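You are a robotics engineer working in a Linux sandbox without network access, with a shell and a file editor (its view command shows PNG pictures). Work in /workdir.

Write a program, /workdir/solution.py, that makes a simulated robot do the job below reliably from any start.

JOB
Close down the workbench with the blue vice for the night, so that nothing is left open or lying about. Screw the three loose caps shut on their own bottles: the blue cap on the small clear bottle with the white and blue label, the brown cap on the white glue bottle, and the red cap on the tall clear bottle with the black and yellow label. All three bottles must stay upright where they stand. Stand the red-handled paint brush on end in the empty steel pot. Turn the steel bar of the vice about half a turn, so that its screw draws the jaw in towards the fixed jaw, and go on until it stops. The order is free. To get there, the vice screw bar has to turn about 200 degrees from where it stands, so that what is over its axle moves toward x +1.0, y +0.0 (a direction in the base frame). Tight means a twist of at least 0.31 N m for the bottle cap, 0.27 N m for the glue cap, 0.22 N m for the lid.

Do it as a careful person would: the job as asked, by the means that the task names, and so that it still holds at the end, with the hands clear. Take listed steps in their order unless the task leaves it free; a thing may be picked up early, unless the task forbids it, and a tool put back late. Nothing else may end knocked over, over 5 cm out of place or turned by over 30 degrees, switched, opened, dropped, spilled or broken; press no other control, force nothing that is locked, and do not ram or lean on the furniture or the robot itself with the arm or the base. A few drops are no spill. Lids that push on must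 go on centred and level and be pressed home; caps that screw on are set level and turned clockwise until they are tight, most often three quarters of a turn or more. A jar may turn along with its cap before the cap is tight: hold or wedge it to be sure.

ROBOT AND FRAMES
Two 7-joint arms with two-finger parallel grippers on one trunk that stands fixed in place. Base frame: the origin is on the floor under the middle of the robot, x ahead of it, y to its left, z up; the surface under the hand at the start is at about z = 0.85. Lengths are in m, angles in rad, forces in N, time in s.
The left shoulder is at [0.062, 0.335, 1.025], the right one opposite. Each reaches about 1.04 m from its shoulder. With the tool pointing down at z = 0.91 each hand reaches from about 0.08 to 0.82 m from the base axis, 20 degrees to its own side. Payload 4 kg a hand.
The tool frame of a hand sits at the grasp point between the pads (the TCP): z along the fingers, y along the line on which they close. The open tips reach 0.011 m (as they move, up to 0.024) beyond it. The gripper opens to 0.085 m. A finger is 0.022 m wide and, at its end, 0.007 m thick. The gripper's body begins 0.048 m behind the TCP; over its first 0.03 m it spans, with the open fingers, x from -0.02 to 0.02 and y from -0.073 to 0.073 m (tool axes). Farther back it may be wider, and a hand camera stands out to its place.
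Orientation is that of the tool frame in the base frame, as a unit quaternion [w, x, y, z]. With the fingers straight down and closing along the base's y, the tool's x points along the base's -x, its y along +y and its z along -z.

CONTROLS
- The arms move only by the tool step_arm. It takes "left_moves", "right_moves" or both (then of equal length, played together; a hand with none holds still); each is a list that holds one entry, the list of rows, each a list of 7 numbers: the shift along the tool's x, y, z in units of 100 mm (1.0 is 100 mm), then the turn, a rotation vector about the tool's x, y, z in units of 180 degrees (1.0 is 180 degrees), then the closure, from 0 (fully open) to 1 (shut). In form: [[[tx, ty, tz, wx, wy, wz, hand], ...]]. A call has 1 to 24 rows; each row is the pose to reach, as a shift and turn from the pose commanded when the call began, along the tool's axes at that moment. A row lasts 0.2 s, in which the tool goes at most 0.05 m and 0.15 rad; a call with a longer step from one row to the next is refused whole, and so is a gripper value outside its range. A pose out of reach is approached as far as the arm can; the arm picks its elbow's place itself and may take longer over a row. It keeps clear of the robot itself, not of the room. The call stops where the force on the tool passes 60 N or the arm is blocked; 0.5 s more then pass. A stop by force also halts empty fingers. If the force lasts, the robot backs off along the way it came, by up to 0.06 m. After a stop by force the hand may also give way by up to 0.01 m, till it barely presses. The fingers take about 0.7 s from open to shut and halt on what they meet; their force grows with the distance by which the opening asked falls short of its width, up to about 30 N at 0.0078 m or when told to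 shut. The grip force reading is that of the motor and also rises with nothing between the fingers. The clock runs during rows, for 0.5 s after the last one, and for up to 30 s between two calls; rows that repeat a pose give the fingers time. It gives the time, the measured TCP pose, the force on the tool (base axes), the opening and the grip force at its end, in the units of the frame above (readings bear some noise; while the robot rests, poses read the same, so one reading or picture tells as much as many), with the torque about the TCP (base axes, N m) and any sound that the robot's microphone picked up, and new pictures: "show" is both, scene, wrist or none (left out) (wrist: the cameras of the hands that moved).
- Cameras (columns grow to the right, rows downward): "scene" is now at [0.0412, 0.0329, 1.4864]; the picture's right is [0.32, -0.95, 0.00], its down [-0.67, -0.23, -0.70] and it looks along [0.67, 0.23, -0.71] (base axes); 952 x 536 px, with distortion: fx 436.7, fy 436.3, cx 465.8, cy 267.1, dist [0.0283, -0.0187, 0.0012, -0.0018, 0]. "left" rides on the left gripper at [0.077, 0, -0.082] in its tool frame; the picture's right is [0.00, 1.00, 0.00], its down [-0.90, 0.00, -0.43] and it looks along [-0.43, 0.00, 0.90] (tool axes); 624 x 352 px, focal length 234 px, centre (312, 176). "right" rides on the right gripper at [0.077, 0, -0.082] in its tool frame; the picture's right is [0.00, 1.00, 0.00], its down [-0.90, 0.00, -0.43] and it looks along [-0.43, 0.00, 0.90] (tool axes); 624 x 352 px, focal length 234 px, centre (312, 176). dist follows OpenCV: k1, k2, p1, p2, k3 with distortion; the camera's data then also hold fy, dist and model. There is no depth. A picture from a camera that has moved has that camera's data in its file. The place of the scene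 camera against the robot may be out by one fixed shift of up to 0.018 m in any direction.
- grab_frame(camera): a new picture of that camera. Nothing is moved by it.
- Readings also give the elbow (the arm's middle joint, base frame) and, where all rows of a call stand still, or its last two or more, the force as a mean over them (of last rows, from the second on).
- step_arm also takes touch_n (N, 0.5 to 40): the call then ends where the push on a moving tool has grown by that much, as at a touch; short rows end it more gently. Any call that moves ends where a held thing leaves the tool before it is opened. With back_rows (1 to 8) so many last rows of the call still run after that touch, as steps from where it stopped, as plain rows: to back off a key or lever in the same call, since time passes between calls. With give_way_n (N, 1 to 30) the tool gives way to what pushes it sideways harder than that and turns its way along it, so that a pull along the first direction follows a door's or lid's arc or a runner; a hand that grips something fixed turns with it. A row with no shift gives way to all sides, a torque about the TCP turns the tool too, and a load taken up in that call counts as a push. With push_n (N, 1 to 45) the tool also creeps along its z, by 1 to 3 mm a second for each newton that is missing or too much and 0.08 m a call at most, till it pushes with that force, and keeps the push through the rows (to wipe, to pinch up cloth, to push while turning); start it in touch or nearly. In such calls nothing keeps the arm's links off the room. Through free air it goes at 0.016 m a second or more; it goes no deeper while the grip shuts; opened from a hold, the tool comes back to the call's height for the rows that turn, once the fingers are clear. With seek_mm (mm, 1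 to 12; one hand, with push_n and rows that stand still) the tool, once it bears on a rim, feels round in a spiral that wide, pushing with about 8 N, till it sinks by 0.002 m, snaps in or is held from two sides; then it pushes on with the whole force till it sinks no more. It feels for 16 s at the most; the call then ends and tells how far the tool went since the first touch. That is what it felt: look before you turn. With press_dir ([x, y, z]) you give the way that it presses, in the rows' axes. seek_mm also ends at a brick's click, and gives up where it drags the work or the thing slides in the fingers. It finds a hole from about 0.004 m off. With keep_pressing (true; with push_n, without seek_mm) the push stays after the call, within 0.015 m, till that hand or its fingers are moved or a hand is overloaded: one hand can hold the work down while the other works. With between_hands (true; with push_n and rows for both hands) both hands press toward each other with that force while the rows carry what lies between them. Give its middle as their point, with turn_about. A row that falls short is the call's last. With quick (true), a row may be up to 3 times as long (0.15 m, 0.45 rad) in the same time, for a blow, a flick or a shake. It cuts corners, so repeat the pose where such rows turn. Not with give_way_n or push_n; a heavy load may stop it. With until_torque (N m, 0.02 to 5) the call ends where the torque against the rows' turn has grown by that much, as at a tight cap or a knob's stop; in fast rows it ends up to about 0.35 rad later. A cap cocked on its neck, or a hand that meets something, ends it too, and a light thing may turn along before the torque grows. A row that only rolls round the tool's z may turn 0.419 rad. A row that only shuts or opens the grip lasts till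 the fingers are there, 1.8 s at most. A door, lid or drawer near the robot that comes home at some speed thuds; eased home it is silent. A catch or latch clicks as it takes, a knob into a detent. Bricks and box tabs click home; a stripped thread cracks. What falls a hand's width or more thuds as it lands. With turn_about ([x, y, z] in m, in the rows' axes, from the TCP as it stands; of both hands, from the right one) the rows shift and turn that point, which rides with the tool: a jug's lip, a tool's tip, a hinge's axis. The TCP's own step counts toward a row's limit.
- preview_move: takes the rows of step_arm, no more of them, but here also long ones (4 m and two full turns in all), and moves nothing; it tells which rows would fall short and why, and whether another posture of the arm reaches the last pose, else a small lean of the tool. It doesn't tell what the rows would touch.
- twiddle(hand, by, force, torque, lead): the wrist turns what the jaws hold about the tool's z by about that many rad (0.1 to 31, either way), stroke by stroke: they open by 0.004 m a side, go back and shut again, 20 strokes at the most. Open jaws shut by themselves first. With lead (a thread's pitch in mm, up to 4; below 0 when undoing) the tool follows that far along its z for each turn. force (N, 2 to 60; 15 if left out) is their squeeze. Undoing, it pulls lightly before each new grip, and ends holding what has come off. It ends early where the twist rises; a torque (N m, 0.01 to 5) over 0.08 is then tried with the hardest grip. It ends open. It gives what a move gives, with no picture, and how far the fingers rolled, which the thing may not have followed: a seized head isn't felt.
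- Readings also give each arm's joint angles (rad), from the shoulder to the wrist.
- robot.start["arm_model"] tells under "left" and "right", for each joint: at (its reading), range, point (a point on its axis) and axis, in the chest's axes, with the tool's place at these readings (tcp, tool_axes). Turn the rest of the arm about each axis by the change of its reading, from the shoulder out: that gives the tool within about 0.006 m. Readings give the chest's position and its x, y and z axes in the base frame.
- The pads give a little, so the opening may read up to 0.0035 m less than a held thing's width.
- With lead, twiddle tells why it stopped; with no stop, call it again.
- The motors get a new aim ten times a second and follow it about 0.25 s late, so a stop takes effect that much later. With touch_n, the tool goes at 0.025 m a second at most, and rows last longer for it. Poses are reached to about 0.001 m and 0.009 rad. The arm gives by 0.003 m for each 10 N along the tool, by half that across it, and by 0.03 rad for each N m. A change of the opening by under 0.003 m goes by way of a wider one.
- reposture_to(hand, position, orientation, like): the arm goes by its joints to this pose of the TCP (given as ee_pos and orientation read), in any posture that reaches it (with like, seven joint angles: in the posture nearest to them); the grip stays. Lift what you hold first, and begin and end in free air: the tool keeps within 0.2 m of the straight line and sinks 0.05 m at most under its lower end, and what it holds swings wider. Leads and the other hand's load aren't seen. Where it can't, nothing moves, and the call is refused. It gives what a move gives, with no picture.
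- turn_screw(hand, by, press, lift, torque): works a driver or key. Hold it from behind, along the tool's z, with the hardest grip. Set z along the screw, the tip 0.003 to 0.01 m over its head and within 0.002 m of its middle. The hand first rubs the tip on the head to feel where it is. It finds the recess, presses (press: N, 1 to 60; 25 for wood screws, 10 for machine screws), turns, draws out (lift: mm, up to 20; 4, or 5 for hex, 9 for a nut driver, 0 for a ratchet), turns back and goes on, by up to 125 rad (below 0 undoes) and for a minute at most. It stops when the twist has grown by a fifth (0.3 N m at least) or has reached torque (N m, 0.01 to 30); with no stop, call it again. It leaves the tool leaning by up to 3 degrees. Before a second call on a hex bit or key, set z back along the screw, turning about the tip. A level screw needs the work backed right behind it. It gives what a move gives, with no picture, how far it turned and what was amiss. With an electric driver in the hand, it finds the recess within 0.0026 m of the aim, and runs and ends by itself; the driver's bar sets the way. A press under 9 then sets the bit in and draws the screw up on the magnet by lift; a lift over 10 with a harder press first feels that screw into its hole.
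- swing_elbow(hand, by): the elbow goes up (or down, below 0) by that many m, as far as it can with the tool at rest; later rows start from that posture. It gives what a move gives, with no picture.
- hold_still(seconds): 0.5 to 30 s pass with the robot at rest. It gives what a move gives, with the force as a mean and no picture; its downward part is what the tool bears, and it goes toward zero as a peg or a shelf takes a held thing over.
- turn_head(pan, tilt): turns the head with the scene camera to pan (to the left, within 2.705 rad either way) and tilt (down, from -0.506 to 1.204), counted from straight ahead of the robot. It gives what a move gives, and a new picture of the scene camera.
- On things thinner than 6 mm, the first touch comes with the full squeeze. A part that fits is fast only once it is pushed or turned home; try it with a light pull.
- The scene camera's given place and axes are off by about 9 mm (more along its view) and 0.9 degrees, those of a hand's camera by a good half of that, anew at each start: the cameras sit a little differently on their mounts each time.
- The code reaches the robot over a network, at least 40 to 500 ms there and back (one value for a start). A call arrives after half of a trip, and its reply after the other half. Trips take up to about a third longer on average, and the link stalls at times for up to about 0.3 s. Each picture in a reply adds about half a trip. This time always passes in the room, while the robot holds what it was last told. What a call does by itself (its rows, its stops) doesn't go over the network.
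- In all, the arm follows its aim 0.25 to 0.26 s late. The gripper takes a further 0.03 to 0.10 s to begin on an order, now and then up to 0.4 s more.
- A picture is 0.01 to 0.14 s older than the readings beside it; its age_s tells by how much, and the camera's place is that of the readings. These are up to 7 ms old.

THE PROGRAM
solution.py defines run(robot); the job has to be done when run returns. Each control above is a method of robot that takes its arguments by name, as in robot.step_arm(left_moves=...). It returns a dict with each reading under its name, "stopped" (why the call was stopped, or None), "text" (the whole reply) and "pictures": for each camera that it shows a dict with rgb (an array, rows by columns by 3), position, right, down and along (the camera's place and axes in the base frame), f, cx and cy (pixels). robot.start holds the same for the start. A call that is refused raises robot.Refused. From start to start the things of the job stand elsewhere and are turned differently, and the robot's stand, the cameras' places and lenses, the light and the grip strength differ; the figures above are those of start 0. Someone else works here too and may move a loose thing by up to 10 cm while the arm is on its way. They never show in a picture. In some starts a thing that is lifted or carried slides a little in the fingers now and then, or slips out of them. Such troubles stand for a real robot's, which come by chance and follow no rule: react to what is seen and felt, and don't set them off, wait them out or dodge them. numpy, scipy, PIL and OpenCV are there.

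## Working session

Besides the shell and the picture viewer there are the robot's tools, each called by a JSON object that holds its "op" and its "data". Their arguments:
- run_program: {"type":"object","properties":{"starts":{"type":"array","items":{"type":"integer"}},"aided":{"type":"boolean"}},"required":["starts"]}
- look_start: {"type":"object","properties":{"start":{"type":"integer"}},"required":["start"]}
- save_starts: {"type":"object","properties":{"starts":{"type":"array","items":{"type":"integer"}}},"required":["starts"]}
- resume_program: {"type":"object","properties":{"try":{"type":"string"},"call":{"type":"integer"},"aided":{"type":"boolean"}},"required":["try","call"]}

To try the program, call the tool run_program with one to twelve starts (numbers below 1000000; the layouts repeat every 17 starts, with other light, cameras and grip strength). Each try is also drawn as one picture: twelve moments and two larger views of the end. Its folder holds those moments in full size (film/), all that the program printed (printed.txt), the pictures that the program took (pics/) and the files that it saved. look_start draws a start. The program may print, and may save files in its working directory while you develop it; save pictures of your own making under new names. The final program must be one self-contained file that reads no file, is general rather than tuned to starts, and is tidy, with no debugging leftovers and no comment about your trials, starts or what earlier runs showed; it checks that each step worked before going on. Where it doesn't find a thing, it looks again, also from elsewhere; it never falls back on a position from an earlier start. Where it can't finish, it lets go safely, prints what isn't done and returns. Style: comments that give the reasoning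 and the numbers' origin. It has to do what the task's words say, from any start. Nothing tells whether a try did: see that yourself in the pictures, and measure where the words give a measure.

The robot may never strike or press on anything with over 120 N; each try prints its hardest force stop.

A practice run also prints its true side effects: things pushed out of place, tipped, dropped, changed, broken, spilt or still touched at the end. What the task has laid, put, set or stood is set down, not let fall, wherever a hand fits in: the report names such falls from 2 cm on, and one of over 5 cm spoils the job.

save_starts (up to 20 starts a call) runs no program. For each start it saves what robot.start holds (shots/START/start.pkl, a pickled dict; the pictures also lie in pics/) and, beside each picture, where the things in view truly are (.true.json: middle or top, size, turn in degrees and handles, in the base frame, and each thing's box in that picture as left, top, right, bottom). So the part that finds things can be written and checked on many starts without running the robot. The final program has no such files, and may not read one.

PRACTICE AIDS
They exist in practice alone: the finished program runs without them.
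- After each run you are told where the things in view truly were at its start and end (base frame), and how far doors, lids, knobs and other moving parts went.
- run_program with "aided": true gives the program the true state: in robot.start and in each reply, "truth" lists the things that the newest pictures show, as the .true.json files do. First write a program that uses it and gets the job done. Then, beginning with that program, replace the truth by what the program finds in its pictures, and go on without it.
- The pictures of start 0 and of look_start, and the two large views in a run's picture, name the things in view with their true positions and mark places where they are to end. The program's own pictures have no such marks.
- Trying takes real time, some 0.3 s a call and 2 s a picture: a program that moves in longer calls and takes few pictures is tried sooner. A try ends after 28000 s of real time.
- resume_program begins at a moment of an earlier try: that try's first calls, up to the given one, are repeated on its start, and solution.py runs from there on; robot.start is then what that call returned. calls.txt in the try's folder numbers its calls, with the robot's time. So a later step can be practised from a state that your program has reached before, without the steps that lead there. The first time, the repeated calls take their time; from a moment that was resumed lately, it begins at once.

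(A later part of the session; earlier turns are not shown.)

```bash
cd /workdir/dev; cat plan.py
```

```text
from itertools import product
from types import SimpleNamespace as Plan
from scipy.sparse.csgraph import dijkstra
from room import *

# ------------------------------------------------------------------ planning

LEAST_GAP = 0.004  # of the ball model, which is itself a few mm fatter than the robot
STROKE_STEP = np.radians(10)
CAP_PLAY = 0.018  # the fingers open this much wider than a cap
CAP_LEANS = np.radians([0, 15, 28, 38, 47, 56, 65])  # any flatter and the hand lies on the bench at a pick
PAD_INSET = 0.009  # a cap's axis crosses the pads this far behind their tips


class Options:
    """Candidates, as named arrays with one row each."""

    def __init__(self, **columns):
        self.__dict__.update(columns)

    def __len__(self):
        return len(next(iter(vars(self).values())))

    def __getitem__(self, rows):
        return Options(**{name: column[rows] for name, column in vars(self).items()})

    def times(self, **choices):
        """Every candidate combined with every choice."""
        out = self
        for name, values in choices.items():
            count = len(out) if vars(out) else 1
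            out = out[np.repeat(np.arange(count), len(values))]
            setattr(out, name, np.tile(values, count))
        return out


def bearings(chain, xy, step=STROKE_STEP):
    """Headings all round, starting with the one from the shoulder, which reaches farthest."""
    offset = xy[:2] - chain.shoulder[:2]
    return np.arctan2(offset[1], offset[0]) + np.arange(0, 2 * np.pi - 1e-6, step)


def postures(chain, room, options, hand, touch=(), other=None):
    """Gives candidate poses (p, rot) the joints (q) that reach them and their clearance (gap)."""
    reach = np.linalg.norm(options.p - chain.hand * options.rot[:, :, 2] - chain.shoulder, axis=-1)
    options = options[(reach < chain.upper + chain.fore + 0.002) & (reach > 0.24)]
    options = options[room.gap(carry(hand, options.p, options.rot), touch, len(hand) - HAND_BALLS) > LEAST_GAP]
    options = options.times(swivel=(0.0, -0.45, 0.45, -0.9, 0.9), flip=(False, True))
    options.q, met = chain.inverse(options.p, options.rot, options.swivel, options.flip)
    options = options[met & roomy(chain, options.q)]
    options.gap = room.arm_gap(chain, options.q, hand, touch, other)
    return options[options.gap > LEAST_GAP]


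def roomy(chain, q):
    """Off the joints' ends, so that small corrections stay possible; the elbow may straighten."""
    margin = np.minimum(q - chain.limit[:, 0], chain.limit[:, 1] - q)
    return (margin > (0.15, 0.1, 0.15, 0.05, 0.15, 0.08, 0.15)).all(-1)


def follow(chain, q, p, rot):
    """Where a short straight move from q ends: step_arm also takes the least joint motion."""
    end, met = chain.settle(q, p, rot, rounds=4)
    return end, met & roomy(chain, end) & (np.abs(end - q).max(-1) < 0.6)


def extend(chain, room, options, poses, hand, touch=(), other=None, ignore=()):
    """Follows each candidate through more poses, drops those that fail, and sets their last joints."""
    options.end, met = options.q, np.ones(len(options), bool)
    for p, rot in poses:
        options.end, ok = follow(chain, options.end, p, rot)
        options.gap = np.minimum(options.gap, room.arm_gap(chain, options.end, hand, touch, other, ignore))
        met &= ok
    return options[met & (options.gap > LEAST_GAP)]


def travel(a, b):
    """Seconds for a joint move: 1.1 s and 3 s for each rad of the joint that turns most."""
    return 1.1 + 3.0 * np.abs(a - b).max(-1)


def safety(gap):
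    """What a clearance is worth: things are known to about 2 mm, so the first centimetre counts most."""
    return 3.0 * (1 - np.exp(-np.maximum(gap, 0) / 0.009))


def merit(options, now):
    """Clearance first; then a high elbow and a short way there."""
    return safety(options.gap) - 0.25 * np.abs(options.swivel) - 0.04 * travel(options.q, now)


def cap_grip_height(lean):
    """Height over a cap's rim of the pads' centre line, with their lowest corner 2 mm over that rim."""
    return 0.002 + 0.011 * np.sin(lean) + PAD_INSET * np.cos(lean)


def cap_pose(cap, xy, rim_z, rot, lean):
    """TCP position for gripping a cap whose rim lies at rim_z."""
    point = np.append(xy[:2], rim_z) + np.multiply.outer(cap_grip_height(lean), Z)
    return point - rot[..., 2] * (tip_reach(2 * cap.radius) - PAD_INSET)


def backed(p, rot, share=1.0):
    """Towards the pose from which the hand's camera sees, past the finger tips, what they will reach."""
    return p + share * (0.025 * Z - 0.06 * rot[..., 2]), rot


def pick_options(arm, room, name, leans, other=None):
    cap, xy = CAPS[name], room.at[name]
    options = Options().times(yaw=bearings(arm.chain, xy, 1.5 * STROKE_STEP), lean=leans, roll=(0.0, np.pi))
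    options = options[(options.lean > 0) | (options.roll == 0)]
    options.rot = attitude(options.yaw, options.lean, options.roll)
    options.p = cap_pose(cap, xy, BENCH_Z, options.rot, options.lean)
    hand, touch = hand_balls(2 * cap.radius + CAP_PLAY), (name, "bench")
    options = postures(arm.chain, room, options, hand, touch, other)
    way = [backed(options.p, options.rot, share) for share in (0.33, 0.67, 1.0)]
    return extend(arm.chain, room, options, way, hand, touch, other)


def hold_pose(bottle, xy, rot, height, inset):
    point = np.append(xy[:2], BENCH_Z) + np.multiply.outer(height, Z)
    return point - rot[..., 2] * np.asarray(tip_reach(2 * bottle.radius) - inset)[..., None]


def hold_options(arm, room, name):
    """Grips round a bottle's body; the shallow one, with the pads' ends, is for the edge of reach."""
    bottle, xy = BOTTLES[name], room.at[name]
    options = Options().times(yaw=bearings(arm.chain, xy), lean=np.radians([55, 65, 76, 87]), roll=(0.0, np.pi),
                              height=bottle.holds, inset=(0.016, 0.007))
    options.rot = attitude(options.yaw, options.lean, options.roll)
    options.p = hold_pose(bottle, xy, options.rot, options.height, options.inset)
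    hand = hand_balls(FULL_OPEN)
    options = postures(arm.chain, room, options, hand, (name,))
    options.flaws = 0.6 * (options.inset < 0.01) + 0.3 * np.abs(wrap(options.yaw - bearings(arm.chain, xy)[0]))
    options = options[np.argsort(options.flaws - merit(options, arm.q))[:1500]]
    back = (0.01, 0.035, 0.06, bottle.radius + 0.05)
    way = [(options.p - d * options.rot[:, :, 2], options.rot) for d in back]
    options = extend(arm.chain, room, options, way, hand, (name,))
    options.merit = merit(options, arm.q) - options.flaws
    return options[np.argsort(-options.merit)]


def turn_options(arm, room, name, leans):
    """Grips on a bottle's cap, each with its joints (path) and clearance (gaps) along a clockwise stroke."""
    bottle, xy = BOTTLES[name], room.at[name]
    cap = CAPS[bottle.cap]
    rim = BENCH_Z + bottle.top - cap.sink
    options = Options().times(yaw=bearings(arm.chain, xy), lean=leans, roll=(0.0, np.pi))
    options = options[(options.lean > 0) | (options.roll == 0)]
    options.rot = attitude(options.yaw, options.lean, options.roll)
    options.p = cap_pose(cap, xy, rim, options.rot, options.lean)
    hand = hand_balls(2 * cap.radius + CAP_PLAY)
    options = postures(arm.chain, room, options, hand, (name,))
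    over = options.p + (cap.sink + 0.005) * Z
    way = [(over, options.rot)] + [backed(over, options.rot, share) for share in (0.5, 1.0)]
    options = extend(arm.chain, room, options, way, hand, (name,))
    path, gaps = [options.q], [options.gap]
    for k in range(1, 11):
        rot = attitude(options.yaw - k * STROKE_STEP, options.lean, options.roll)
        q, ok = follow(arm.chain, path[-1], cap_pose(cap, xy, rim, rot, options.lean), rot)
        ok &= (q[:, 3] > 0.25) & (np.abs(q - path[-1]).max(-1) < 0.45)  # not near a singular posture
        gaps.append(np.minimum(gaps[-1], np.where(ok, room.arm_gap(arm.chain, q, hand, (name,)), -1)))
        path.append(q)
    options.path, options.gaps = np.stack(path, 1), np.stack(gaps, 1)
    return options


# Worth of a stroke of 0, 10, ... 100 degrees: a cap needs about 270 in all.
STROKE_WORTH = np.array([-4.0, -2.0, -0.9, -0.2, 0.3, 0.65, 0.9, 1.05, 1.15, 1.22, 1.27])


def plan_bottle(arms, room, name, fetch=False, turner=None, grip=None):
    """The best pair of grips on a bottle: one hand holds its body, the other works its cap.

    With fetch the cap must also be picked off the bench at the same lean. grip is the (lean, roll)
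    of a cap that the turner holds already.
    """
    bottle, found = BOTTLES[name], []
    hand, open_hand = hand_balls(2 * CAPS[bottle.cap].radius + CAP_PLAY), hand_balls(FULL_OPEN)
    for turner in [turner] if turner else arms:
        holder = arms[arms[0] is turner]
        turns = turn_options(turner, room, name, grip[:1] if grip else CAP_LEANS)
        turns = turns[turns.roll == grip[1]] if grip else turns
        turns.worth = -0.5 * turns.lean - 0.25 * np.abs(turns.swivel) - 0.02 * travel(turns.q, turner.q)
        if fetch and len(turns):
            picks = pick_options(turner, room, bottle.cap, np.unique(turns.lean))
            alike = (turns.lean[:, None] == picks.lean) & (turns.roll[:, None] == picks.roll)
            ease = safety(picks.gap) - 0.04 * travel(turns.q[:, None], picks.q)
            turns.worth += np.where(alike, ease, -np.inf).max(1, initial=-np.inf)
            turns = turns[np.isfinite(turns.worth)]
        if not len(turns):
            continue
        turns = turns[np.argsort(-(safety(turns.gaps) + STROKE_WORTH).max(1) - turns.worth)[:160]]
        balls = arm_balls(turner.chain, np.concatenate([turns.end[:, None], turns.path], 1), hand)
        holds = hold_options(holder, room, name)
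        # One posture for each pose is enough, or the list would be the same few poses over again.
        poses = np.column_stack([holds.yaw, holds.lean, holds.roll, holds.height])
        holds = holds[np.sort(np.unique(poses, axis=0, return_index=True)[1])]
        rank = np.arange(len(holds))
        for k in rank[(rank < 15) | (rank % (len(holds) // 45 + 1) == 0)]:
            hold = holds[k]
            apart = between(balls, arm_balls(holder.chain, hold.q, open_hand))
            apart[:, 0] = np.minimum(apart[:, 0], between(balls[:, 0], arm_balls(holder.chain, hold.end, open_hand)))
            gaps = np.minimum(turns.gaps, np.minimum.accumulate(apart, 1)[:, 1:] - 0.008)
            score = np.where(gaps > LEAST_GAP, safety(gaps) + STROKE_WORTH + turns.worth[:, None], -np.inf)[:, 1:]
            row, steps = np.unravel_index(score.argmax(), score.shape)
            if np.isfinite(score[row, steps]):
                found.append(Plan(score=score[row, steps] + hold.merit, holder=holder, hold=hold, turner=turner,
                                  turn=turns[row], stroke=(steps + 1) * STROKE_STEP, gap=gaps[row, steps + 1]))
    for plan in sorted(found, key=lambda plan: -plan.score)[:6]:
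        waiting = arm_balls(plan.turner.chain, plan.turn.end, hand)
        if Way(plan.holder.chain, room, plan.holder.q, plan.hold.end, open_hand, waiting).find() is not None:
            return plan
    return None


def bar_track(angle):
    """Where (u, z from the axle) the shut finger tips are while they push a bar end at that angle.

    The tips are 14 mm thick and the bar 9 mm. On its way up the end is pushed by its ball, 20 mm above
    the tips; over the top the tips follow 60 mm from the axle; below level they go straight down,
    which keeps the knuckles off the hub.
    """
    cos, sin = np.cos(angle), np.sin(angle)
    if angle > np.pi / 2:
        return np.array([0.08 * cos - 0.012, 0.08 * sin - 0.02])
    if angle > 0:
        return np.array([0.06 * cos - 0.007 - 0.0045 * sin, 0.06 * sin + 0.0045 * cos])
    return np.array([0.053, (0.046 * sin + 0.0045) / cos])


BAR_SWEEP = np.radians([145, -48])  # one push takes an end from the first angle to the second


def bar_pose(room, rot, angle, rise=0.0):
    origin, axes = room.frame("vice")
    u, z = bar_track(angle)
    return origin + axes @ (u, 0.0, AXLE_Z + z + rise) - tip_reach(0.0) * rot[..., 2], rot


def plan_vice(arms, room):
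    """Hands that can push the bar round from above, leaning away from the jaws; best first."""
    found, hand = [], hand_balls(0.0)
    for arm in arms:
        options = Options().times(lean=np.radians([15, 22, 30]), roll=(0.0, np.pi), skew=(0.0, -0.25, 0.25))
        options.rot = attitude(room.at["vice"][2] + np.pi / 2 + options.skew, options.lean, options.roll)
        options.p = bar_pose(room, options.rot, BAR_SWEEP[0], 0.09)[0]
        options = postures(arm.chain, room, options, hand)
        way = [bar_pose(room, options.rot, angle) for angle in np.linspace(*BAR_SWEEP, 12)]
        options = extend(arm.chain, room, options, way, hand, ignore=("bar",))
        worth = merit(options, arm.q) - np.abs(options.skew) - np.abs(options.lean - 0.38)
        found += [(worth[k], arm, options[k]) for k in range(len(options))]
    return [entry[1:] for entry in sorted(found, key=lambda entry: -entry[0])]


# Where the brush can be gripped, along it from its middle, and how wide it is there: the thick part
# of the handle, its waist, and the ferrule.
BRUSH_GRIPS = np.array([(-0.052, 0.0215), (-0.028, 0.018), (0.025, 0.036)])


def brush_load(tip, along):
    """Balls for a held brush, from its bristles' end and its direction."""
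    sizes = ((0.012, 0.019), (0.034, 0.019), (0.056, 0.019), (0.08, 0.011), (0.1, 0.01), (0.12, 0.011), (0.145, 0.011))
    return np.array([(*tip - back * along, radius) for back, radius in sizes])


def brush_opening(grip, skew):
    """Pads 22 mm wide need more room when they stand askew; 22 mm more are play."""
    return BRUSH_GRIPS[grip, 1] / np.cos(skew) + 0.022 * np.abs(np.tan(skew)) + 0.022


def brush_pose(place, grip, skew, lean, roll):
    """The tool on a brush that lies at place (x, y, yaw), the pads' lowest corner 2 mm over the bench."""
    rot = attitude(place[2] + skew, lean, roll)
    along = about(Z, place[2] + skew)[..., 0]
    tips = np.append(place[:2], BENCH_Z) + np.multiply.outer(BRUSH_GRIPS[grip, 0], about(Z, place[2])[:, 0])
    tips = tips + 0.009 * np.sin(lean)[..., None] * along + (0.002 + 0.011 * np.abs(np.sin(lean)))[..., None] * Z
    return tips - rot[..., 2] * tip_reach(BRUSH_GRIPS[grip, 1])[..., None], rot


def brush_in_hand(grip, lean, roll):
    """The bristles' end and the brush's direction in tool axes, as a grip ought to leave them."""
    p, rot = brush_pose(np.zeros(3), grip, 0.0, lean, roll)
    return (np.array([BRUSH_HALF, 0, BENCH_Z + 0.006]) - p) @ rot, X @ rot


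def pot_options(arm, room, tip, along, other=None):
    """Poses in which a brush held like that stands bristles down on the pot's floor; best first."""
    xy = room.at["pot"]
    options = Options().times(yaw=bearings(arm.chain, xy, 1.5 * STROKE_STEP))
    level = unit(Z - along * along[2])  # the part of the tool's z that ends up level
    options.rot = about(Z, options.yaw) @ np.array([level, np.cross(-along, level), -along])
    options.p = np.append(xy, BENCH_Z + 0.003) - options.rot @ tip
    hand = hand_balls(0.05)
    options = postures(arm.chain, room, options, hand, other=other)
    way = [(options.p - back * options.rot[:, :, 2], options.rot) for back in (0.035, 0.07)]
    options = extend(arm.chain, room, options, way, hand, other=other)
    way = [(options.p + rise * Z, options.rot) for rise in (0.03, 0.06, 0.09, POT_HEIGHT + 0.035)]
    options = extend(arm.chain, room, options, way, hand, other=other)
    return options[np.argsort(-merit(options, arm.q))]


def brush_options(arm, room, grip, skew, leans):
    place, touch = room.at["brush"], ("brush", "bench")
    hand = hand_balls(brush_opening(grip, skew))
    options = Options().times(grip=[grip], skew=[skew], lean=leans, roll=(0.0, np.pi))
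    options.p, options.rot = brush_pose(place, options.grip, options.skew, options.lean, options.roll)
    options = postures(arm.chain, room, options, hand, touch)
    way = [backed(options.p, options.rot, share) for share in (0.4, 0.8, 1.2)]
    return extend(arm.chain, room, options, way, hand, touch)


def plan_brush(arms, room):
    """The best grip on the lying brush, and whether the hand can take it to the pot like that.

    Where the brush lies across the edge of reach, the pads come askew and turn it as they shut.
    """
    best, onward = None, {}
    origin, axes = room.frame("brush")
    for arm, grip, skew in product(arms, range(len(BRUSH_GRIPS)), (0.0, -0.3, 0.3, -0.55, 0.55)):
        pivot = origin + axes @ (BRUSH_GRIPS[grip, 0], 0, 0.008)
        swept = np.array([brush_load(pivot + (BRUSH_HALF - BRUSH_GRIPS[grip, 0]) * along, along)
                          for along in about(Z, np.linspace(0.4, 1, 4) * skew) @ axes[:, 0]])
        if skew and room.gap(swept, ignore=("brush", "bench")).min() < 0:
            continue
        picks = brush_options(arm, room, grip, skew, np.radians([-45, -30, -15, 0, 12, 24, 36, 48]))
        for k, worth in enumerate(merit(picks, arm.q)):
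            pick = picks[k]
            key = (arm, grip, pick.lean, pick.roll)
            if key not in onward:
                onward[key] = pot_options(arm, room, *brush_in_hand(*key[1:]))
            stands = onward[key]
            # Upright pads hold more of the thin handle; with roll pi the camera ends on top and sees the pot.
            worth += 0.5 * (pick.roll > 0) - 0.6 * abs(pick.lean - 0.25) - 2.5 * abs(skew) - 0.3 * grip
            worth += (safety(stands.gap) - 0.08 * travel(pick.end, stands.end)).max(initial=-3.0)
            if best is None or worth > best.worth:
                best = Plan(worth=worth, arm=arm, pick=pick, direct=len(stands) > 0)
    return best


def free_spots(room, name):
    """Places on the bench for laying a thing aside, the emptiest first."""
    origin, axes = room.frame("vice")
    u, v = np.meshgrid(np.arange(-0.04, 0.5, 0.04), np.arange(0.14, 0.56, 0.04))
    points = origin + np.column_stack([u.ravel(), v.ravel(), np.full(u.size, 0.01)]) @ axes.T
    gaps = room.gap(np.column_stack([points, np.zeros(len(points))])[:, None], ignore=(name, "bench"))
    worth = np.minimum(gaps, 0.11) - 0.1 * np.linalg.norm(points[:, :2] - (0.45, 0.12), axis=1)
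    return [points[k, :2] for k in np.argsort(-worth) if gaps[k] > 0.045]


class Way:
    """Finds straight joint moves between two postures that touch nothing (two trees, grown to meet)."""

    def __init__(self, chain, room, start, goal, hand, other):
        self.chain, self.room, self.hand, self.other = chain, room, hand, other
        self.ends = np.array([start, goal])
        self.end_gap = room.arm_gap(chain, self.ends, hand, other=other)
        self.rng = np.random.default_rng(0)

    def free_share(self, a, b, want, over_bench):
        """How much of each leg from a to b is clear."""
        counts = (np.abs(b - a).max(-1) / max(want, 0.015)).astype(int) + 1
        leg = np.repeat(np.arange(len(a)), counts)
        share = (np.arange(len(leg)) + 1 - (np.cumsum(counts) - counts)[leg]) / counts[leg]
        q = a[leg] + share[:, None] * (b - a)[leg]
        # Near its ends a way cannot be clearer than they are.
        away = np.abs(q[:, None] - self.ends).max(-1)
        need = np.minimum(want, (self.end_gap - 0.003 + 0.04 * away).min(-1))
        ok = self.room.arm_gap(self.chain, q, self.hand, other=self.other) > need
        if over_bench:
            ok &= self.room.over_bench(self.chain.forward(q)[0], 0.03) | (away.min(-1) < 0.3)
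        free = np.ones(len(a))
        np.minimum.at(free, leg[~ok], (share - 1 / counts[leg])[~ok])
        return free

    def grow(self, rounds, *demands):
        trees, parents = [[end] for end in self.ends], [[-1], [-1]]
        low, high = self.chain.limit.T + [[0.1], [-0.1]]
        for count in range(rounds):
            side = count % 2
            nodes, others = np.array(trees[side]), np.array(trees[1 - side])
            apart = np.linalg.norm(nodes[:, None] - others, axis=-1) * self.rng.uniform(1, 2, (len(nodes), len(others)))
            near, far = np.unravel_index(np.argsort(apart, axis=None)[:3], apart.shape)
            # Most ways out of a tight place lead up, or back along the hand; the rest is chance.
            roots = self.rng.integers(0, len(nodes), 14)
            p, rot = self.chain.forward(nodes[roots[:6]])[:2]
            p = p + self.rng.uniform(0, 0.2, (6, 1)) * Z - self.rng.uniform(0, 0.08, (6, 1)) * rot[:, :, 2]
            lifted = self.chain.settle(nodes[roots[:6]], p, rot, rounds=3)[0]
            loose = nodes[roots[6:]] + self.rng.normal(0, 0.3, (8, 7)) + 0.15 * (self.ends[1 - side] - nodes[roots[6:]])
            roots = np.concatenate([near, roots])
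            aims = np.vstack([others[far], np.clip(np.vstack([lifted, loose]), low, high)])
            free = self.free_share(nodes[roots], aims, *demands)
            for k, root in enumerate(roots):
                if k < len(near) and free[k] == 1:
                    halves = []
                    for tree, node in sorted([(side, root), (1 - side, far[k])]):
                        halves.append([])
                        while node >= 0:
                            halves[-1].append(trees[tree][node])
                            node = parents[tree][node]
                    return np.array(halves[0][::-1] + halves[1])
                step = (aims[k] - nodes[root]) * (1 if free[k] == 1 else 0.8 * free[k])
                if np.abs(step).max() > 0.05:
                    trees[side].append(nodes[root] + step)
                    parents[side].append(root)
        return None

    def shorten(self, points, *demands):
        points = np.insert(points, range(1, len(points)), 0.5 * (points[1:] + points[:-1]), 0)
        cost = np.triu(travel(points[:, None], points) + 0.3 * np.linalg.norm(points[:, None] - points, axis=-1))
        passed = np.eye(len(points), k=1, dtype=bool)
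        while True:
            before = dijkstra(cost, indices=0, return_predecessors=True)[1]
            way = [len(points) - 1]
            while way[0]:
                way.insert(0, before[way[0]])
            a, b = np.array(way[:-1]), np.array(way[1:])
            a, b = a[~passed[a, b]], b[~passed[a, b]]
            if not len(a):
                return points[way[1:]]
            passed[a, b] = self.free_share(points[a], points[b], *demands) == 1
            cost[a, b] *= passed[a, b]

    def find(self):
        """The postures to pass, or None. A load stays over the bench if it can, lest it fall to the floor."""
        demands = [(0.03, True), (0.018, True)] * (len(self.hand) > HAND_BALLS)
        for demand in demands + [(0.03, False), (0.018, False), (0.008, False)]:
            points = self.grow(40, *demand)
            if points is not None:
                return self.shorten(points, *demand)
        return None
```

```bash
cd /workdir/dev; cat fake.py cam.py t_cal.py g4.py pv.py dbg.py build.py
```

```text
from arm import *
import pickle, time
np.set_printoptions(precision=4,suppress=True,linewidth=170)
TNAMES={'alcohol bottle':'small bottle','round glue bottle':'glue bottle','sugar soap bottle':'tall bottle','brush pot':'pot','glue cap':'brown cap','bottle cap':'blue cap','lid':'red cap','wood stain tin':'tin','spray can':'spray can','paint brush':'brush','vice screw bar':'vice'}
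class Eyes:
    """truth stub"""
    def __init__(s,body):
        s.body,s.room=body,body.room; s.T={}; s.n=0; s.tries={}; s.seen=set()
        s.take(body.robot.start,'start')
    def take(s,r,tag):
        s.seen=set()
        for t in r.get('truth',[]):
            n=TNAMES.get(t['name'])
            if n is None or (n=='red cap' and t['size'][0]>.05): continue
            s.T[n]=t; s.seen.add(n)
            if n=='vice': s.room.at[n]=np.array([*t['centre'][:2],np.arctan2(t['axis'][0],-t['axis'][1])]); continue
            if any(a.holds==n for a in s.body.arms) or t['foot_top_z'][0]>.86 or (n=='brush' and s.room.brush_in_pot): continue
            new=np.array([*t['centre'][:2],np.radians(t['yaw'])]) if n=='brush' else np.array(t['centre'][:2])
            if n in s.room.at and np.linalg.norm(new[:2]-s.room.at[n][:2])>.004: print('   MOVED',n,s.room.at[n],new,'t',s.body.reply['time_s'],[a.p for a in s.body.arms])
            s.room.at[n]=new
        rec=dict(tag=tag,pictures=r['pictures'],truth=r.get('truth'),reply={k:v for k,v in s.body.reply.items() if k not in('pictures','truth')},holds=[a.holds for a in s.body.arms])
        pickle.dump(rec,open(f'v{s.n:03d}.pkl','wb')); s.n+=1
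    def look(s,*cams,tag=''):
        for c in cams: s.take(s.body.robot.grab_frame(camera=c),tag)
    def survey(s):
        d=np.radians
        L,R=s.body.arms
        L.park(); s.look('left',tag='survey')
        for p,rot in (([.45,-.1,1.22],attitude(0,d(25))),([.75,0,1.22],attitude(.3,d(45))),([.55,.1,1.22],attitude(1.2,d(45)))):
            R.reach(np.array(p),rot); s.look('right',tag='survey')
        R.park(); s.look('right',tag='survey')
        for p,rot in (([.45,.25,1.22],attitude(0,d(25))),([.75,.25,1.22],attitude(-.2,d(45))),([.55,.1,1.22],attitude(-1.,d(45)))):
            L.reach(np.array(p),rot); s.look('left',tag='survey')
        L.park(); s.body.note(s.body.robot.turn_head(pan=.2,tilt=.78)); s.take(s.body.reply,'survey')
        o,A=s.room.frame('vice')
        s.room.at.setdefault('tin',(o+A@[.07,.574,0])[:2]); s.room.at.setdefault('spray can',(o+A@[.37,.594,0])[:2])
    def glance(s): s.look('scene',tag='glance')
    def pinpoint(s,arm,name):
        s.look(arm.side,tag='pin '+name)
        if name not in s.seen: print('   not in truth',name)
        return True
    def held_cap(s,arm,name):
        s.look(arm.side,tag='held '+name); t=s.T[name]
        rim=arm.rot.T@(np.array(t['centre'])-Z*t['size'][2]/2-arm.p)
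        print('   held',name,name in s.seen,rim,'tilt',t['tilt'])
        return (rim,arm.rot.T@Z) if np.linalg.norm(rim)<.04 else None
    def require(s,name):
        if name not in s.room.at and s.tries.setdefault(name,0)<1:
            s.tries[name]+=1; s.look('scene','left','right',tag='search')
        if name not in s.room.at: raise Trouble('not found '+name)
        if s.T[name].get('tilt',0)>30 and name in CAPS: s.show(name); raise Trouble('tipped '+name)
    def capped(s,arm,name):
        s.look(arm.side,tag='capped '+name); s.show(name,BOTTLES[name].cap); return True
    def potted(s,arm):
        s.look(arm.side,'scene',tag='potted'); s.show('brush','pot'); return True
    def held_brush(s,arm,tip,along):
        s.look(arm.side,tag='held brush'); t=s.T['brush']; c=(np.array(t['centre'])-arm.p)@arm.rot
        d=unit(c-(np.array(t['handles'][0])-arm.p)@arm.rot); off=c-(tip-BRUSH_HALF*along)
        print('   held brush','brush' in s.seen,off,d-along); return (c+BRUSH_HALF*d,d) if np.linalg.norm(off)>.003 else (tip,along)
    def bar_angle(s,arm):
        s.look(arm.side,'scene',tag='bar'); return np.radians(s.T['vice']['now']-180)
    def show(s,*names):
        for n in names: print('   T',{k:v for k,v in s.T.get(n,{}).items() if k in('name','centre','yaw','tilt','foot_top_z','now')})
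def say(a,tag=''):
    print(tag,a.side,'t',a.body.reply['time_s'],'p',a.p,'F',a.force,'M',a.moment,'w',a.width,'stop:',(a.body.reply['stopped'] or '')[:70],flush=True)
def desc(b):
    if b is None: return 'NONE'
    dg=lambda a:int(round(np.degrees(wrap(a))))
    return f"sc {b.score:.1f} turn {b.turner.side} yaw {dg(b.turn.yaw)} lean {dg(b.turn.lean)} roll {dg(b.turn.roll)} sw {b.turn.swivel} stroke {dg(b.stroke)} gap {b.gap*1000:.0f} | hold yaw {dg(b.hold.yaw)} lean {dg(b.hold.lean)} roll {dg(b.hold.roll)} h {b.hold.height} in {b.hold.inset} sw {b.hold.swivel} gap {b.hold.gap*1000:.0f}"
import cv2
from scipy.optimize import least_squares
from room import *


class View:
    """One picture, with the camera's place corrected by its mount error."""

    def __init__(self, camera, picture, mounts, hidden=None):
        self.camera, self.mounts = camera, mounts
        self.rgb = np.ascontiguousarray(picture["rgb"])
        self.given = np.array(picture["position"], float)
        axes = np.column_stack([picture["right"], picture["down"], picture["along"]])
        self.given_axes = Rotation.from_matrix(axes).as_matrix()
        self.focal = np.array([picture["f"], picture.get("fy", picture["f"])], float)
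        # The centre is given from the picture's corner; array indices count from a pixel's middle.
        self.centre = np.array([picture["cx"], picture["cy"]], float) - 0.5
        self.dist = np.array(picture.get("dist", np.zeros(5)), float)
        self.hidden = np.zeros(self.rgb.shape[:2], bool) if hidden is None else hidden

    def place(self, mount=None):
        mount = self.mounts[self.camera] if mount is None else mount
        return self.given + self.given_axes @ mount[:3], self.given_axes @ turn(mount[3:])

    def project(self, points):
        """Pixels of base-frame points; those behind or far beside the view land outside."""
        origin, axes = self.place()
        local = (np.asarray(points) - origin) @ axes
        xy = local[..., :2] / np.maximum(local[..., 2:], 1e-3)
        r2 = (xy ** 2).sum(-1, keepdims=True)
        if self.dist.any():
            k1, k2, p1, p2, k3 = self.dist
            x, y = xy[..., :1], xy[..., 1:]
            skew = np.concatenate([2 * p1 * x * y + p2 * (r2 + 2 * x * x),
                                   p1 * (r2 + 2 * y * y) + 2 * p2 * x * y], -1)
            xy = xy * (1 + r2 * (k1 + r2 * (k2 + r2 * k3))) + skew
        return np.where((local[..., 2:] > 0.01) & (r2 < 2.6), xy * self.focal + self.centre, -99.0)

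    def slopes(self, pixels):
        """Ray directions of pixels in the camera's own axes."""
        xy = (np.asarray(pixels, float) - self.centre) / self.focal
        if self.dist.any():
            xy = cv2.undistortPoints(xy.reshape(-1, 1, 2), np.eye(3), self.dist).reshape(xy.shape)
        return np.concatenate([xy, np.ones_like(xy[..., :1])], -1)

    def ground(self, slopes, z, mount=None):
        origin, axes = self.place(mount)
        rays = slopes @ axes.T
        return origin + rays * ((z - origin[2]) / np.minimum(rays[..., 2:], -1e-3))


def sample(image, pixels):
    """Bilinear lookup at any array of pixels; zero outside the picture."""
    flat = pixels.reshape(-1, 2).astype(np.float32)
    padded = np.concatenate([flat, np.zeros((-len(flat) % 512, 2), np.float32)]).reshape(-1, 512, 2)
    out = cv2.remap(image, padded, None, cv2.INTER_LINEAR)
    return out.reshape((-1,) + image.shape[2:])[:len(flat)].reshape(pixels.shape[:-1] + image.shape[2:])
import sys,pickle,time,itertools
sys.path.insert(0,'/workdir/dev')
from cam import *
np.set_printoptions(precision=4,suppress=True,linewidth=160)
st,log=pickle.load(open('/workdir/runs/004_start0/log.pkl','rb'))
mounts={c:np.zeros(6) for c in('left','right','scene')}
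V=[View(l['cam'],l['pic'],mounts) for l in log]
def grain(v,z,step=.0015):
    xs=np.arange(.15,1.25,step); ys=np.arange(-.45,.7,step)
    P=np.stack([*np.meshgrid(xs,ys,indexing='ij'),np.full((len(xs),len(ys)),z)],-1)
    uv=v.project(P)
    L=np.log(v.rgb.astype(np.float32)+8)
    Ls=cv2.GaussianBlur(L,(0,0),1.5)
    rg=Ls[...,0]-Ls[...,1]; gb=Ls[...,1]-Ls[...,2]
    wood=(rg>.17)&(rg<.42)&(gb>.24)&(gb<.6)&(Ls[...,1]>4)
    wood=cv2.morphologyEx(wood.astype(np.uint8),cv2.MORPH_CLOSE,np.ones((3,3)))
    g=sample(L.mean(-1),uv); m=sample(wood.astype(np.float32),uv)>.99
    o=v.place()[0]; d=np.linalg.norm(P-o,axis=-1)
    m&=d*d/(o[2]-z)/v.focal[0]<.004
    m=cv2.erode(m.astype(np.uint8),np.ones((5,5))).astype(np.float32)
    bl=lambda s:cv2.GaussianBlur(g*m,(0,0),s)/np.maximum(cv2.GaussianBlur(m,(0,0),s),1e-3)
    return (bl(1.)-bl(4.))*m,m,P
def cal(V,z=.85):
  for rnd,srch in enumerate((20,5,3)):
    G=[grain(v,z) for v in V]
    if rnd==2:
        cv2.imwrite('/workdir/dev/v.jpg',np.hstack([np.clip(128+g[0][::-1,::-1]*2500,0,255) for g in G[:3]]).astype(np.uint8))
    P=G[0][2]; H=20; M=[]
    for i,j in itertools.combinations(range(len(V)),2):
        both=cv2.blur(G[i][1]*G[j][1],(2*H+1,2*H+1)); a=[];b=[]
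        for r in range(H+srch,P.shape[0]-H-srch-1,30):
            for c in range(H+srch,P.shape[1]-H-srch-1,30):
                if both[r,c]<.8: continue
                s=cv2.matchTemplate(G[j][0][r-H-srch:r+H+srch+1,c-H-srch:c+H+srch+1],G[i][0][r-H:r+H+1,c-H:c+H+1],cv2.TM_CCOEFF_NORMED)
                u,w=np.unravel_index(s.argmax(),s.shape)
                if s[u,w]<.55 or min(u,w)==0 or max(u,w)==2*srch: continue
                n=s[u-1:u+2,w-1:w+2]
                gr=np.array([n[2,1]-n[0,1],n[1,2]-n[1,0]])/2
                x=(n[2,2]+n[0,0]-n[0,2]-n[2,0])/4
                Hs=np.array([[n[2,1]+n[0,1]-2*n[1,1],x],[x,n[1,2]+n[1,0]-2*n[1,1]]])
                if np.linalg.eigvalsh(Hs)[1]>-.01: continue
                d=np.array([u,w])-srch-np.linalg.solve(Hs,gr)
                a.append(P[r,c]); b.append(P[r,c]+[d[0]*.0015,d[1]*.0015,0])
        if a: M.append((i,j,V[i].slopes(V[i].project(np.array(a))),V[j].slopes(V[j].project(np.array(b)))))
    cams=list(mounts)
    def res(x):
        m={c:x[6*k:6*k+6] for k,c in enumerate(cams)}
        out=[(V[i].ground(a,x[-1],m[V[i].camera])-V[j].ground(b,x[-1],m[V[j].camera]))[:,:2].ravel()*1000 for i,j,a,b in M]
        return np.concatenate(out+[x[:-1]/np.tile([.01]*3+[.02]*3,3),[(x[-1]-.85)/.005]])
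    x=np.concatenate([mounts[c] for c in cams]+[[z]])
    if rnd==0: x=least_squares(res,x,loss='soft_l1',f_scale=1.,x_scale=.01).x
    s=least_squares(res,x,loss='cauchy',f_scale=.5,x_scale=.01); x=s.x
    for k,c in enumerate(cams): mounts[c]=x[6*k:6*k+6]
    z=x[-1]
    print(rnd,sum(len(m[2]) for m in M),np.median(abs(s.fun)),z,mounts)
  return z
if __name__=='__main__':
  for sel in ([3,4,5,6,19,20,21,22,0],[3,4,5,6,7,9,10,11,12,13,14,15,19,20,21,22,0],[7,9,10,11,12,13,14,15],[3,4,5,19,20,21]):
    for c in mounts: mounts[c]=np.zeros(6)
    t=time.time(); cal([V[i] for i in sel]); print(time.time()-t)
import sys,pickle
sys.path.insert(0,'/workdir/dev')
from cam import *
np.set_printoptions(precision=4,suppress=True,linewidth=160)
st,log=pickle.load(open('/workdir/runs/004_start0/log.pkl','rb'))
mounts={'left': np.array([ 0.0033, -0.0015,  0.0192,  0.0006,  0.005 , -0.0099]), 'right': np.array([ 0.0005, -0.0035, -0.0058, -0.0097, -0.0018, -0.0011]), 'scene': np.array([-0.0038, -0.0064,  0.0218,  0.0057, -0.0055,  0.0097])}
V=[View(l['cam'],l['pic'],mounts) for l in log]
def plane(v,o,eu,ev,ur,vr,s=.0005,grid=.01,lab=2):
    us=np.arange(ur[0],ur[1],s); vs=np.arange(vr[1],vr[0],-s)
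    P=np.array(o)+us[None,:,None]*np.array(eu)+vs[:,None,None]*np.array(ev)
    return deco(sample(v.rgb,v.project(P)),ur,vr,s,grid,lab)
def deco(im,ur,vr,s,grid,lab):
    im=np.ascontiguousarray((255*(im/255.)**.75).astype(np.uint8))
    for k in range(int(np.ceil(ur[0]/grid)),int(ur[1]/grid)+1):
        for l in range(int(np.ceil(vr[0]/grid)),int(vr[1]/grid)+1):
            x=int(round((k*grid-ur[0])/s)); y=int(round((vr[1]-l*grid)/s))
            cv2.circle(im,(x,y),1,(0,255,0) if k else (0,255,255),-1)
            if k==int(np.ceil(ur[0]/grid)) and l%lab==0: cv2.putText(im,str(round(l*grid*1000)),(0,y+3),0,.35,(255,255,255))
            if l==int(np.ceil(vr[0]/grid)) and k%lab==0: cv2.putText(im,str(round(k*grid*1000)),(x-8,im.shape[0]-2),0,.35,(255,255,255))
    return im
def side(v,xy,r,h,s=.0004):
    c=np.array([*xy,.85]); d=v.place()[0]-c; d[2]=0; d=unit(d); e=np.cross(Z,d)
    a=plane(v,c,e,Z,(-r-.02,r+.02),(-.02,h),s)
    b=plane(v,c+d*r,e,Z,(-.03,.03),(-.02,h),s)
    return np.hstack([a,b])
def save(ims,axis=1):
    if axis==1:
        H=max(i.shape[0] for i in ims); o=np.hstack([np.pad(i,((H-i.shape[0],0),(0,4),(0,0))) for i in ims])
    else:
        W=max(i.shape[1] for i in ims); o=np.vstack([np.pad(i,((0,4),(0,W-i.shape[1]),(0,0))) for i in ims])
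    cv2.imwrite('/workdir/dev/v.jpg',o[...,::-1],[1,93])
def tri(*obs):
    A=np.zeros((3,3));b=np.zeros(3)
    for k,uv in obs:
        o,R=V[k].place(); d=unit(R@V[k].slopes(np.array(uv,float))); M=np.eye(3)-np.outer(d,d); A+=M; b+=M@o
    return np.linalg.solve(A,b)
import sys,pickle,glob,numpy as np,cv2
# pv.py run cols scale idx...   (crop via env CROP=x0,y0,x1,y1)
import os
run=glob.glob(f'/workdir/runs/{sys.argv[1]}*')[0]; cols=int(sys.argv[2]); sc=float(sys.argv[3]); ims=[]
if len(sys.argv)==4:
    for f in sorted(glob.glob(run+'/v*.pkl')):
        r=pickle.load(open(f,'rb')); print(f[-7:-4],r['tag'],*r['pictures'],end='; ')
    sys.exit()
for k in sys.argv[4:]:
    r=pickle.load(open(f'{run}/v{int(k):03d}.pkl','rb'))
    for c,p in r['pictures'].items():
        im=p['rgb']
        if 'CROP' in os.environ: x0,y0,x1,y1=map(int,os.environ['CROP'].split(',')); im=im[y0:y1,x0:x1]
        s=sc*(624/im.shape[1] if im.shape[1]>700 else 1)
        im=cv2.resize(im,None,fx=s,fy=s,interpolation=cv2.INTER_CUBIC if s>1 else cv2.INTER_AREA)
        cv2.putText(im,f"{k} {r['tag']} {c}",(3,12),0,.45,(0,255,0)); ims.append(im)
H=max(i.shape[0] for i in ims); W=max(i.shape[1] for i in ims)
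ims=[np.pad(i,((0,H-i.shape[0]),(0,W-i.shape[1]),(0,0))) for i in ims]; ims+=[0*ims[0]]*(-len(ims)%cols)
cv2.imwrite('/workdir/dev/v.jpg',np.vstack([np.hstack(ims[i:i+cols]) for i in range(0,len(ims),cols)])[...,::-1],[1,92])
import time as _time
def _trace(cls,names,detail=None):
    for n in names:
        def mk(f,n):
            def g(self,*a,**k):
                t=_time.time()
                try: r=f(self,*a,**k)
                except Trouble as e:
                    print(f'  !{n}: {e}',flush=True); raise
                b=self.body; arm=next((x for x in (self,*a) if isinstance(x,Arm)),None)
                print(f"  {n} {[x for x in a if isinstance(x,str)]} t={b.reply['time_s']} real={_time.time()-t:.0f}",*( (arm.side,arm.p,'w',arm.width) if arm else ()),desc(r) if n=='ready_cap' else r,flush=True)
                return r
            return g
        setattr(cls,n,mk(getattr(cls,n),n))
_trace(Work,['take','lower','fetch_cap','lay_cap','ready_cap','hold_bottle','seat_cap','screw_cap','push_bar','fetch_brush','lay_brush','carry_to'])
_note=Body.note
def _n(self,reply):
    r=_note(self,reply)
    if reply.get('stopped'): print('    stop:',reply['time_s'],reply['stopped'][:110],[(a.force) for a in self.arms])
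    extra=[l for l in reply['text'].split('\n') if not l.startswith(('left_','right_','chest','head','time','right joints','left joints','stopped'))]
    if extra and any(extra): print('    text:',reply['time_s'],' | '.join(extra)[:260])
    return r
Body.note=_n
_tw=Arm.twist
_last=[None]
def _t(self,c):
    r=_tw(self,c)
    if _last[0]!=self.body.reply['time_s']: print(f'[{r:.2f}]',end='')
    _last[0]=self.body.reply['time_s']; return r
Arm.twist=_t
import sys,re
mods=sys.argv[1:]
OWN={'kin','room','plan','arm','fake','cam','eyes','jobs','head','find','calib','dbg'}
imports=[];body=[];doc=''
for m in mods:
    src=open(f'/workdir/dev/{m}.py').read()
    if m=='head': doc=src; continue
    out=[]
    for l in src.split('\n'):
        if re.match(r'(import|from) ',l):
            if l.split()[1] not in OWN and l not in imports: imports.append(l)
        else: out.append(l)
    body.append('\n'.join(out).strip('\n'))
std=[l for l in imports if l.split()[1].split('.')[0] not in('numpy','scipy','cv2')]
third=[l for l in imports if l not in std]
key=lambda l:(l.startswith('from'),l)
open('/workdir/solution.py','w').write(doc+'\n'.join(sorted(std,key=key))+'\n\n'+'\n'.join(sorted(third,key=key))+'\n\n'+'\n\n\n'.join(body)+'\n')
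import py_compile; py_compile.compile('/workdir/solution.py',doraise=True,cfile='/tmp/x.pyc')
```

```bash
cd /workdir/dev; for r in 011_start1/ 011_start4 011_start8 011_start15 011_start16; do echo $r; python3 pv.py $r 3 1; echo; done; python3 pv.py 011_start4 3 1 0 1 2 3 4 5 6 7 8 9
```

```text
011_start1/

011_start4
000 start scene right left; 001 survey left; 002 survey right; 003 survey right; 004 survey right; 005 survey right; 006 survey left; 007 survey left; 008 survey left; 009 survey scene; 010 glance scene; 011 pin brown cap left; 012 pin brown cap left; 013 pin glue bottle left; 014 pin glue bottle right; 015 pin glue bottle left; 016 held brown cap left; 017 capped glue bottle left; 018 glance scene; 019 pin blue cap left; 020 pin blue cap left; 021 pin small bottle left; 022 pin small bottle right; 023 pin small bottle left; 024 held blue cap left; 025 capped small bottle left; 026 glance scene; 027 pin red cap left; 028 pin red cap left; 029 pin tall bottle left; 030 pin tall bottle right; 031 pin tall bottle left; 032 held red cap left; 033 capped tall bottle left; 034 glance scene; 035 pin brush left; 036 pin brush left; 037 glance scene; 038 pin brush left; 039 pin brush left; 040 held brush left; 041 glance scene; 042 pin brush left; 043 pin brush left; 044 held brush left; 045 glance scene; 046 pin brush left; 047 pin brush left; 048 held brush left; 049 pin brush right; 050 glance scene; 051 pin brush right; 052 pin brush right; 053 held brush right; 054 glance scene; 055 pin brush left; 056 pin brush left; 057 held brush left; 058 pin pot left; 059 held brush left; 060 potted left; 061 potted scene; 062 glance scene; 063 bar right; 064 bar scene; 065 bar right; 066 bar scene; 067 bar right; 068 bar scene; 
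011_start8
000 start scene right left; 001 survey left; 002 survey right; 003 survey right; 004 survey right; 005 survey right; 006 survey left; 007 survey left; 008 survey left; 009 survey scene; 010 glance scene; 011 pin brown cap right; 012 pin brown cap right; 013 pin glue bottle right; 014 pin glue bottle left; 015 pin glue bottle right; 016 held brown cap right; 017 capped glue bottle right; 018 glance scene; 019 pin blue cap right; 020 pin blue cap right; 021 pin small bottle right; 022 pin small bottle left; 023 pin small bottle right; 024 held blue cap right; 025 capped small bottle right; 026 glance scene; 027 pin red cap left; 028 pin red cap left; 029 pin tall bottle left; 030 pin tall bottle right; 031 pin tall bottle left; 032 held red cap left; 033 capped tall bottle left; 034 glance scene; 035 pin brush right; 036 pin brush right; 037 held brush right; 038 pin pot right; 039 held brush right; 040 potted right; 041 potted scene; 042 glance scene; 043 bar left; 044 bar scene; 045 bar left; 046 bar scene; 047 bar left; 048 bar scene; 
011_start15
000 start scene right left; 001 survey left; 002 survey right; 003 survey right; 004 survey right; 005 survey right; 006 survey left; 007 survey left; 008 survey left; 009 survey scene; 010 glance scene; 011 pin brown cap left; 012 pin brown cap left; 013 pin glue bottle left; 014 pin glue bottle right; 015 pin glue bottle left; 016 held brown cap left; 017 capped glue bottle left; 018 glance scene; 019 pin blue cap left; 020 pin blue cap left; 021 pin small bottle left; 022 pin small bottle right; 023 pin small bottle left; 024 held blue cap left; 025 capped small bottle left; 026 glance scene; 027 pin red cap left; 028 pin red cap left; 029 pin tall bottle left; 030 pin tall bottle right; 031 pin tall bottle left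; 032 held red cap left; 033 capped tall bottle left; 034 glance scene; 035 pin brush right; 036 pin brush right; 037 held brush right; 038 pin pot right; 039 held brush right; 040 potted right; 041 potted scene; 042 glance scene; 043 bar right; 044 bar scene; 045 bar right; 046 bar scene; 047 bar right; 048 bar scene; 
011_start16
000 start scene right left; 001 survey left; 002 survey right; 003 survey right; 004 survey right; 005 survey right; 006 survey left; 007 survey left; 008 survey left; 009 survey scene; 010 glance scene; 011 pin brown cap left; 012 pin brown cap left; 013 pin glue bottle left; 014 pin glue bottle right; 015 pin glue bottle left; 016 held brown cap left; 017 capped glue bottle left; 018 glance scene; 019 pin blue cap left; 020 pin blue cap left; 021 pin small bottle left; 022 pin small bottle right; 023 pin small bottle left; 024 held blue cap left; 025 capped small bottle left; 026 glance scene; 027 pin red cap left; 028 pin red cap left; 029 held red cap left; 030 pin red cap left; 031 pin red cap left; 032 glance scene; 033 pin tall bottle left; 034 pin tall bottle right; 035 pin tall bottle left; 036 held red cap left; 037 capped tall bottle left; 038 glance scene; 039 pin brush right; 040 pin brush right; 041 held brush right; 042 pin pot right; 043 held brush right; 044 potted right; 045 potted scene; 046 glance scene; 047 bar right; 048 bar scene; 049 bar right; 050 bar scene; 051 bar right; 052 bar scene; 
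```

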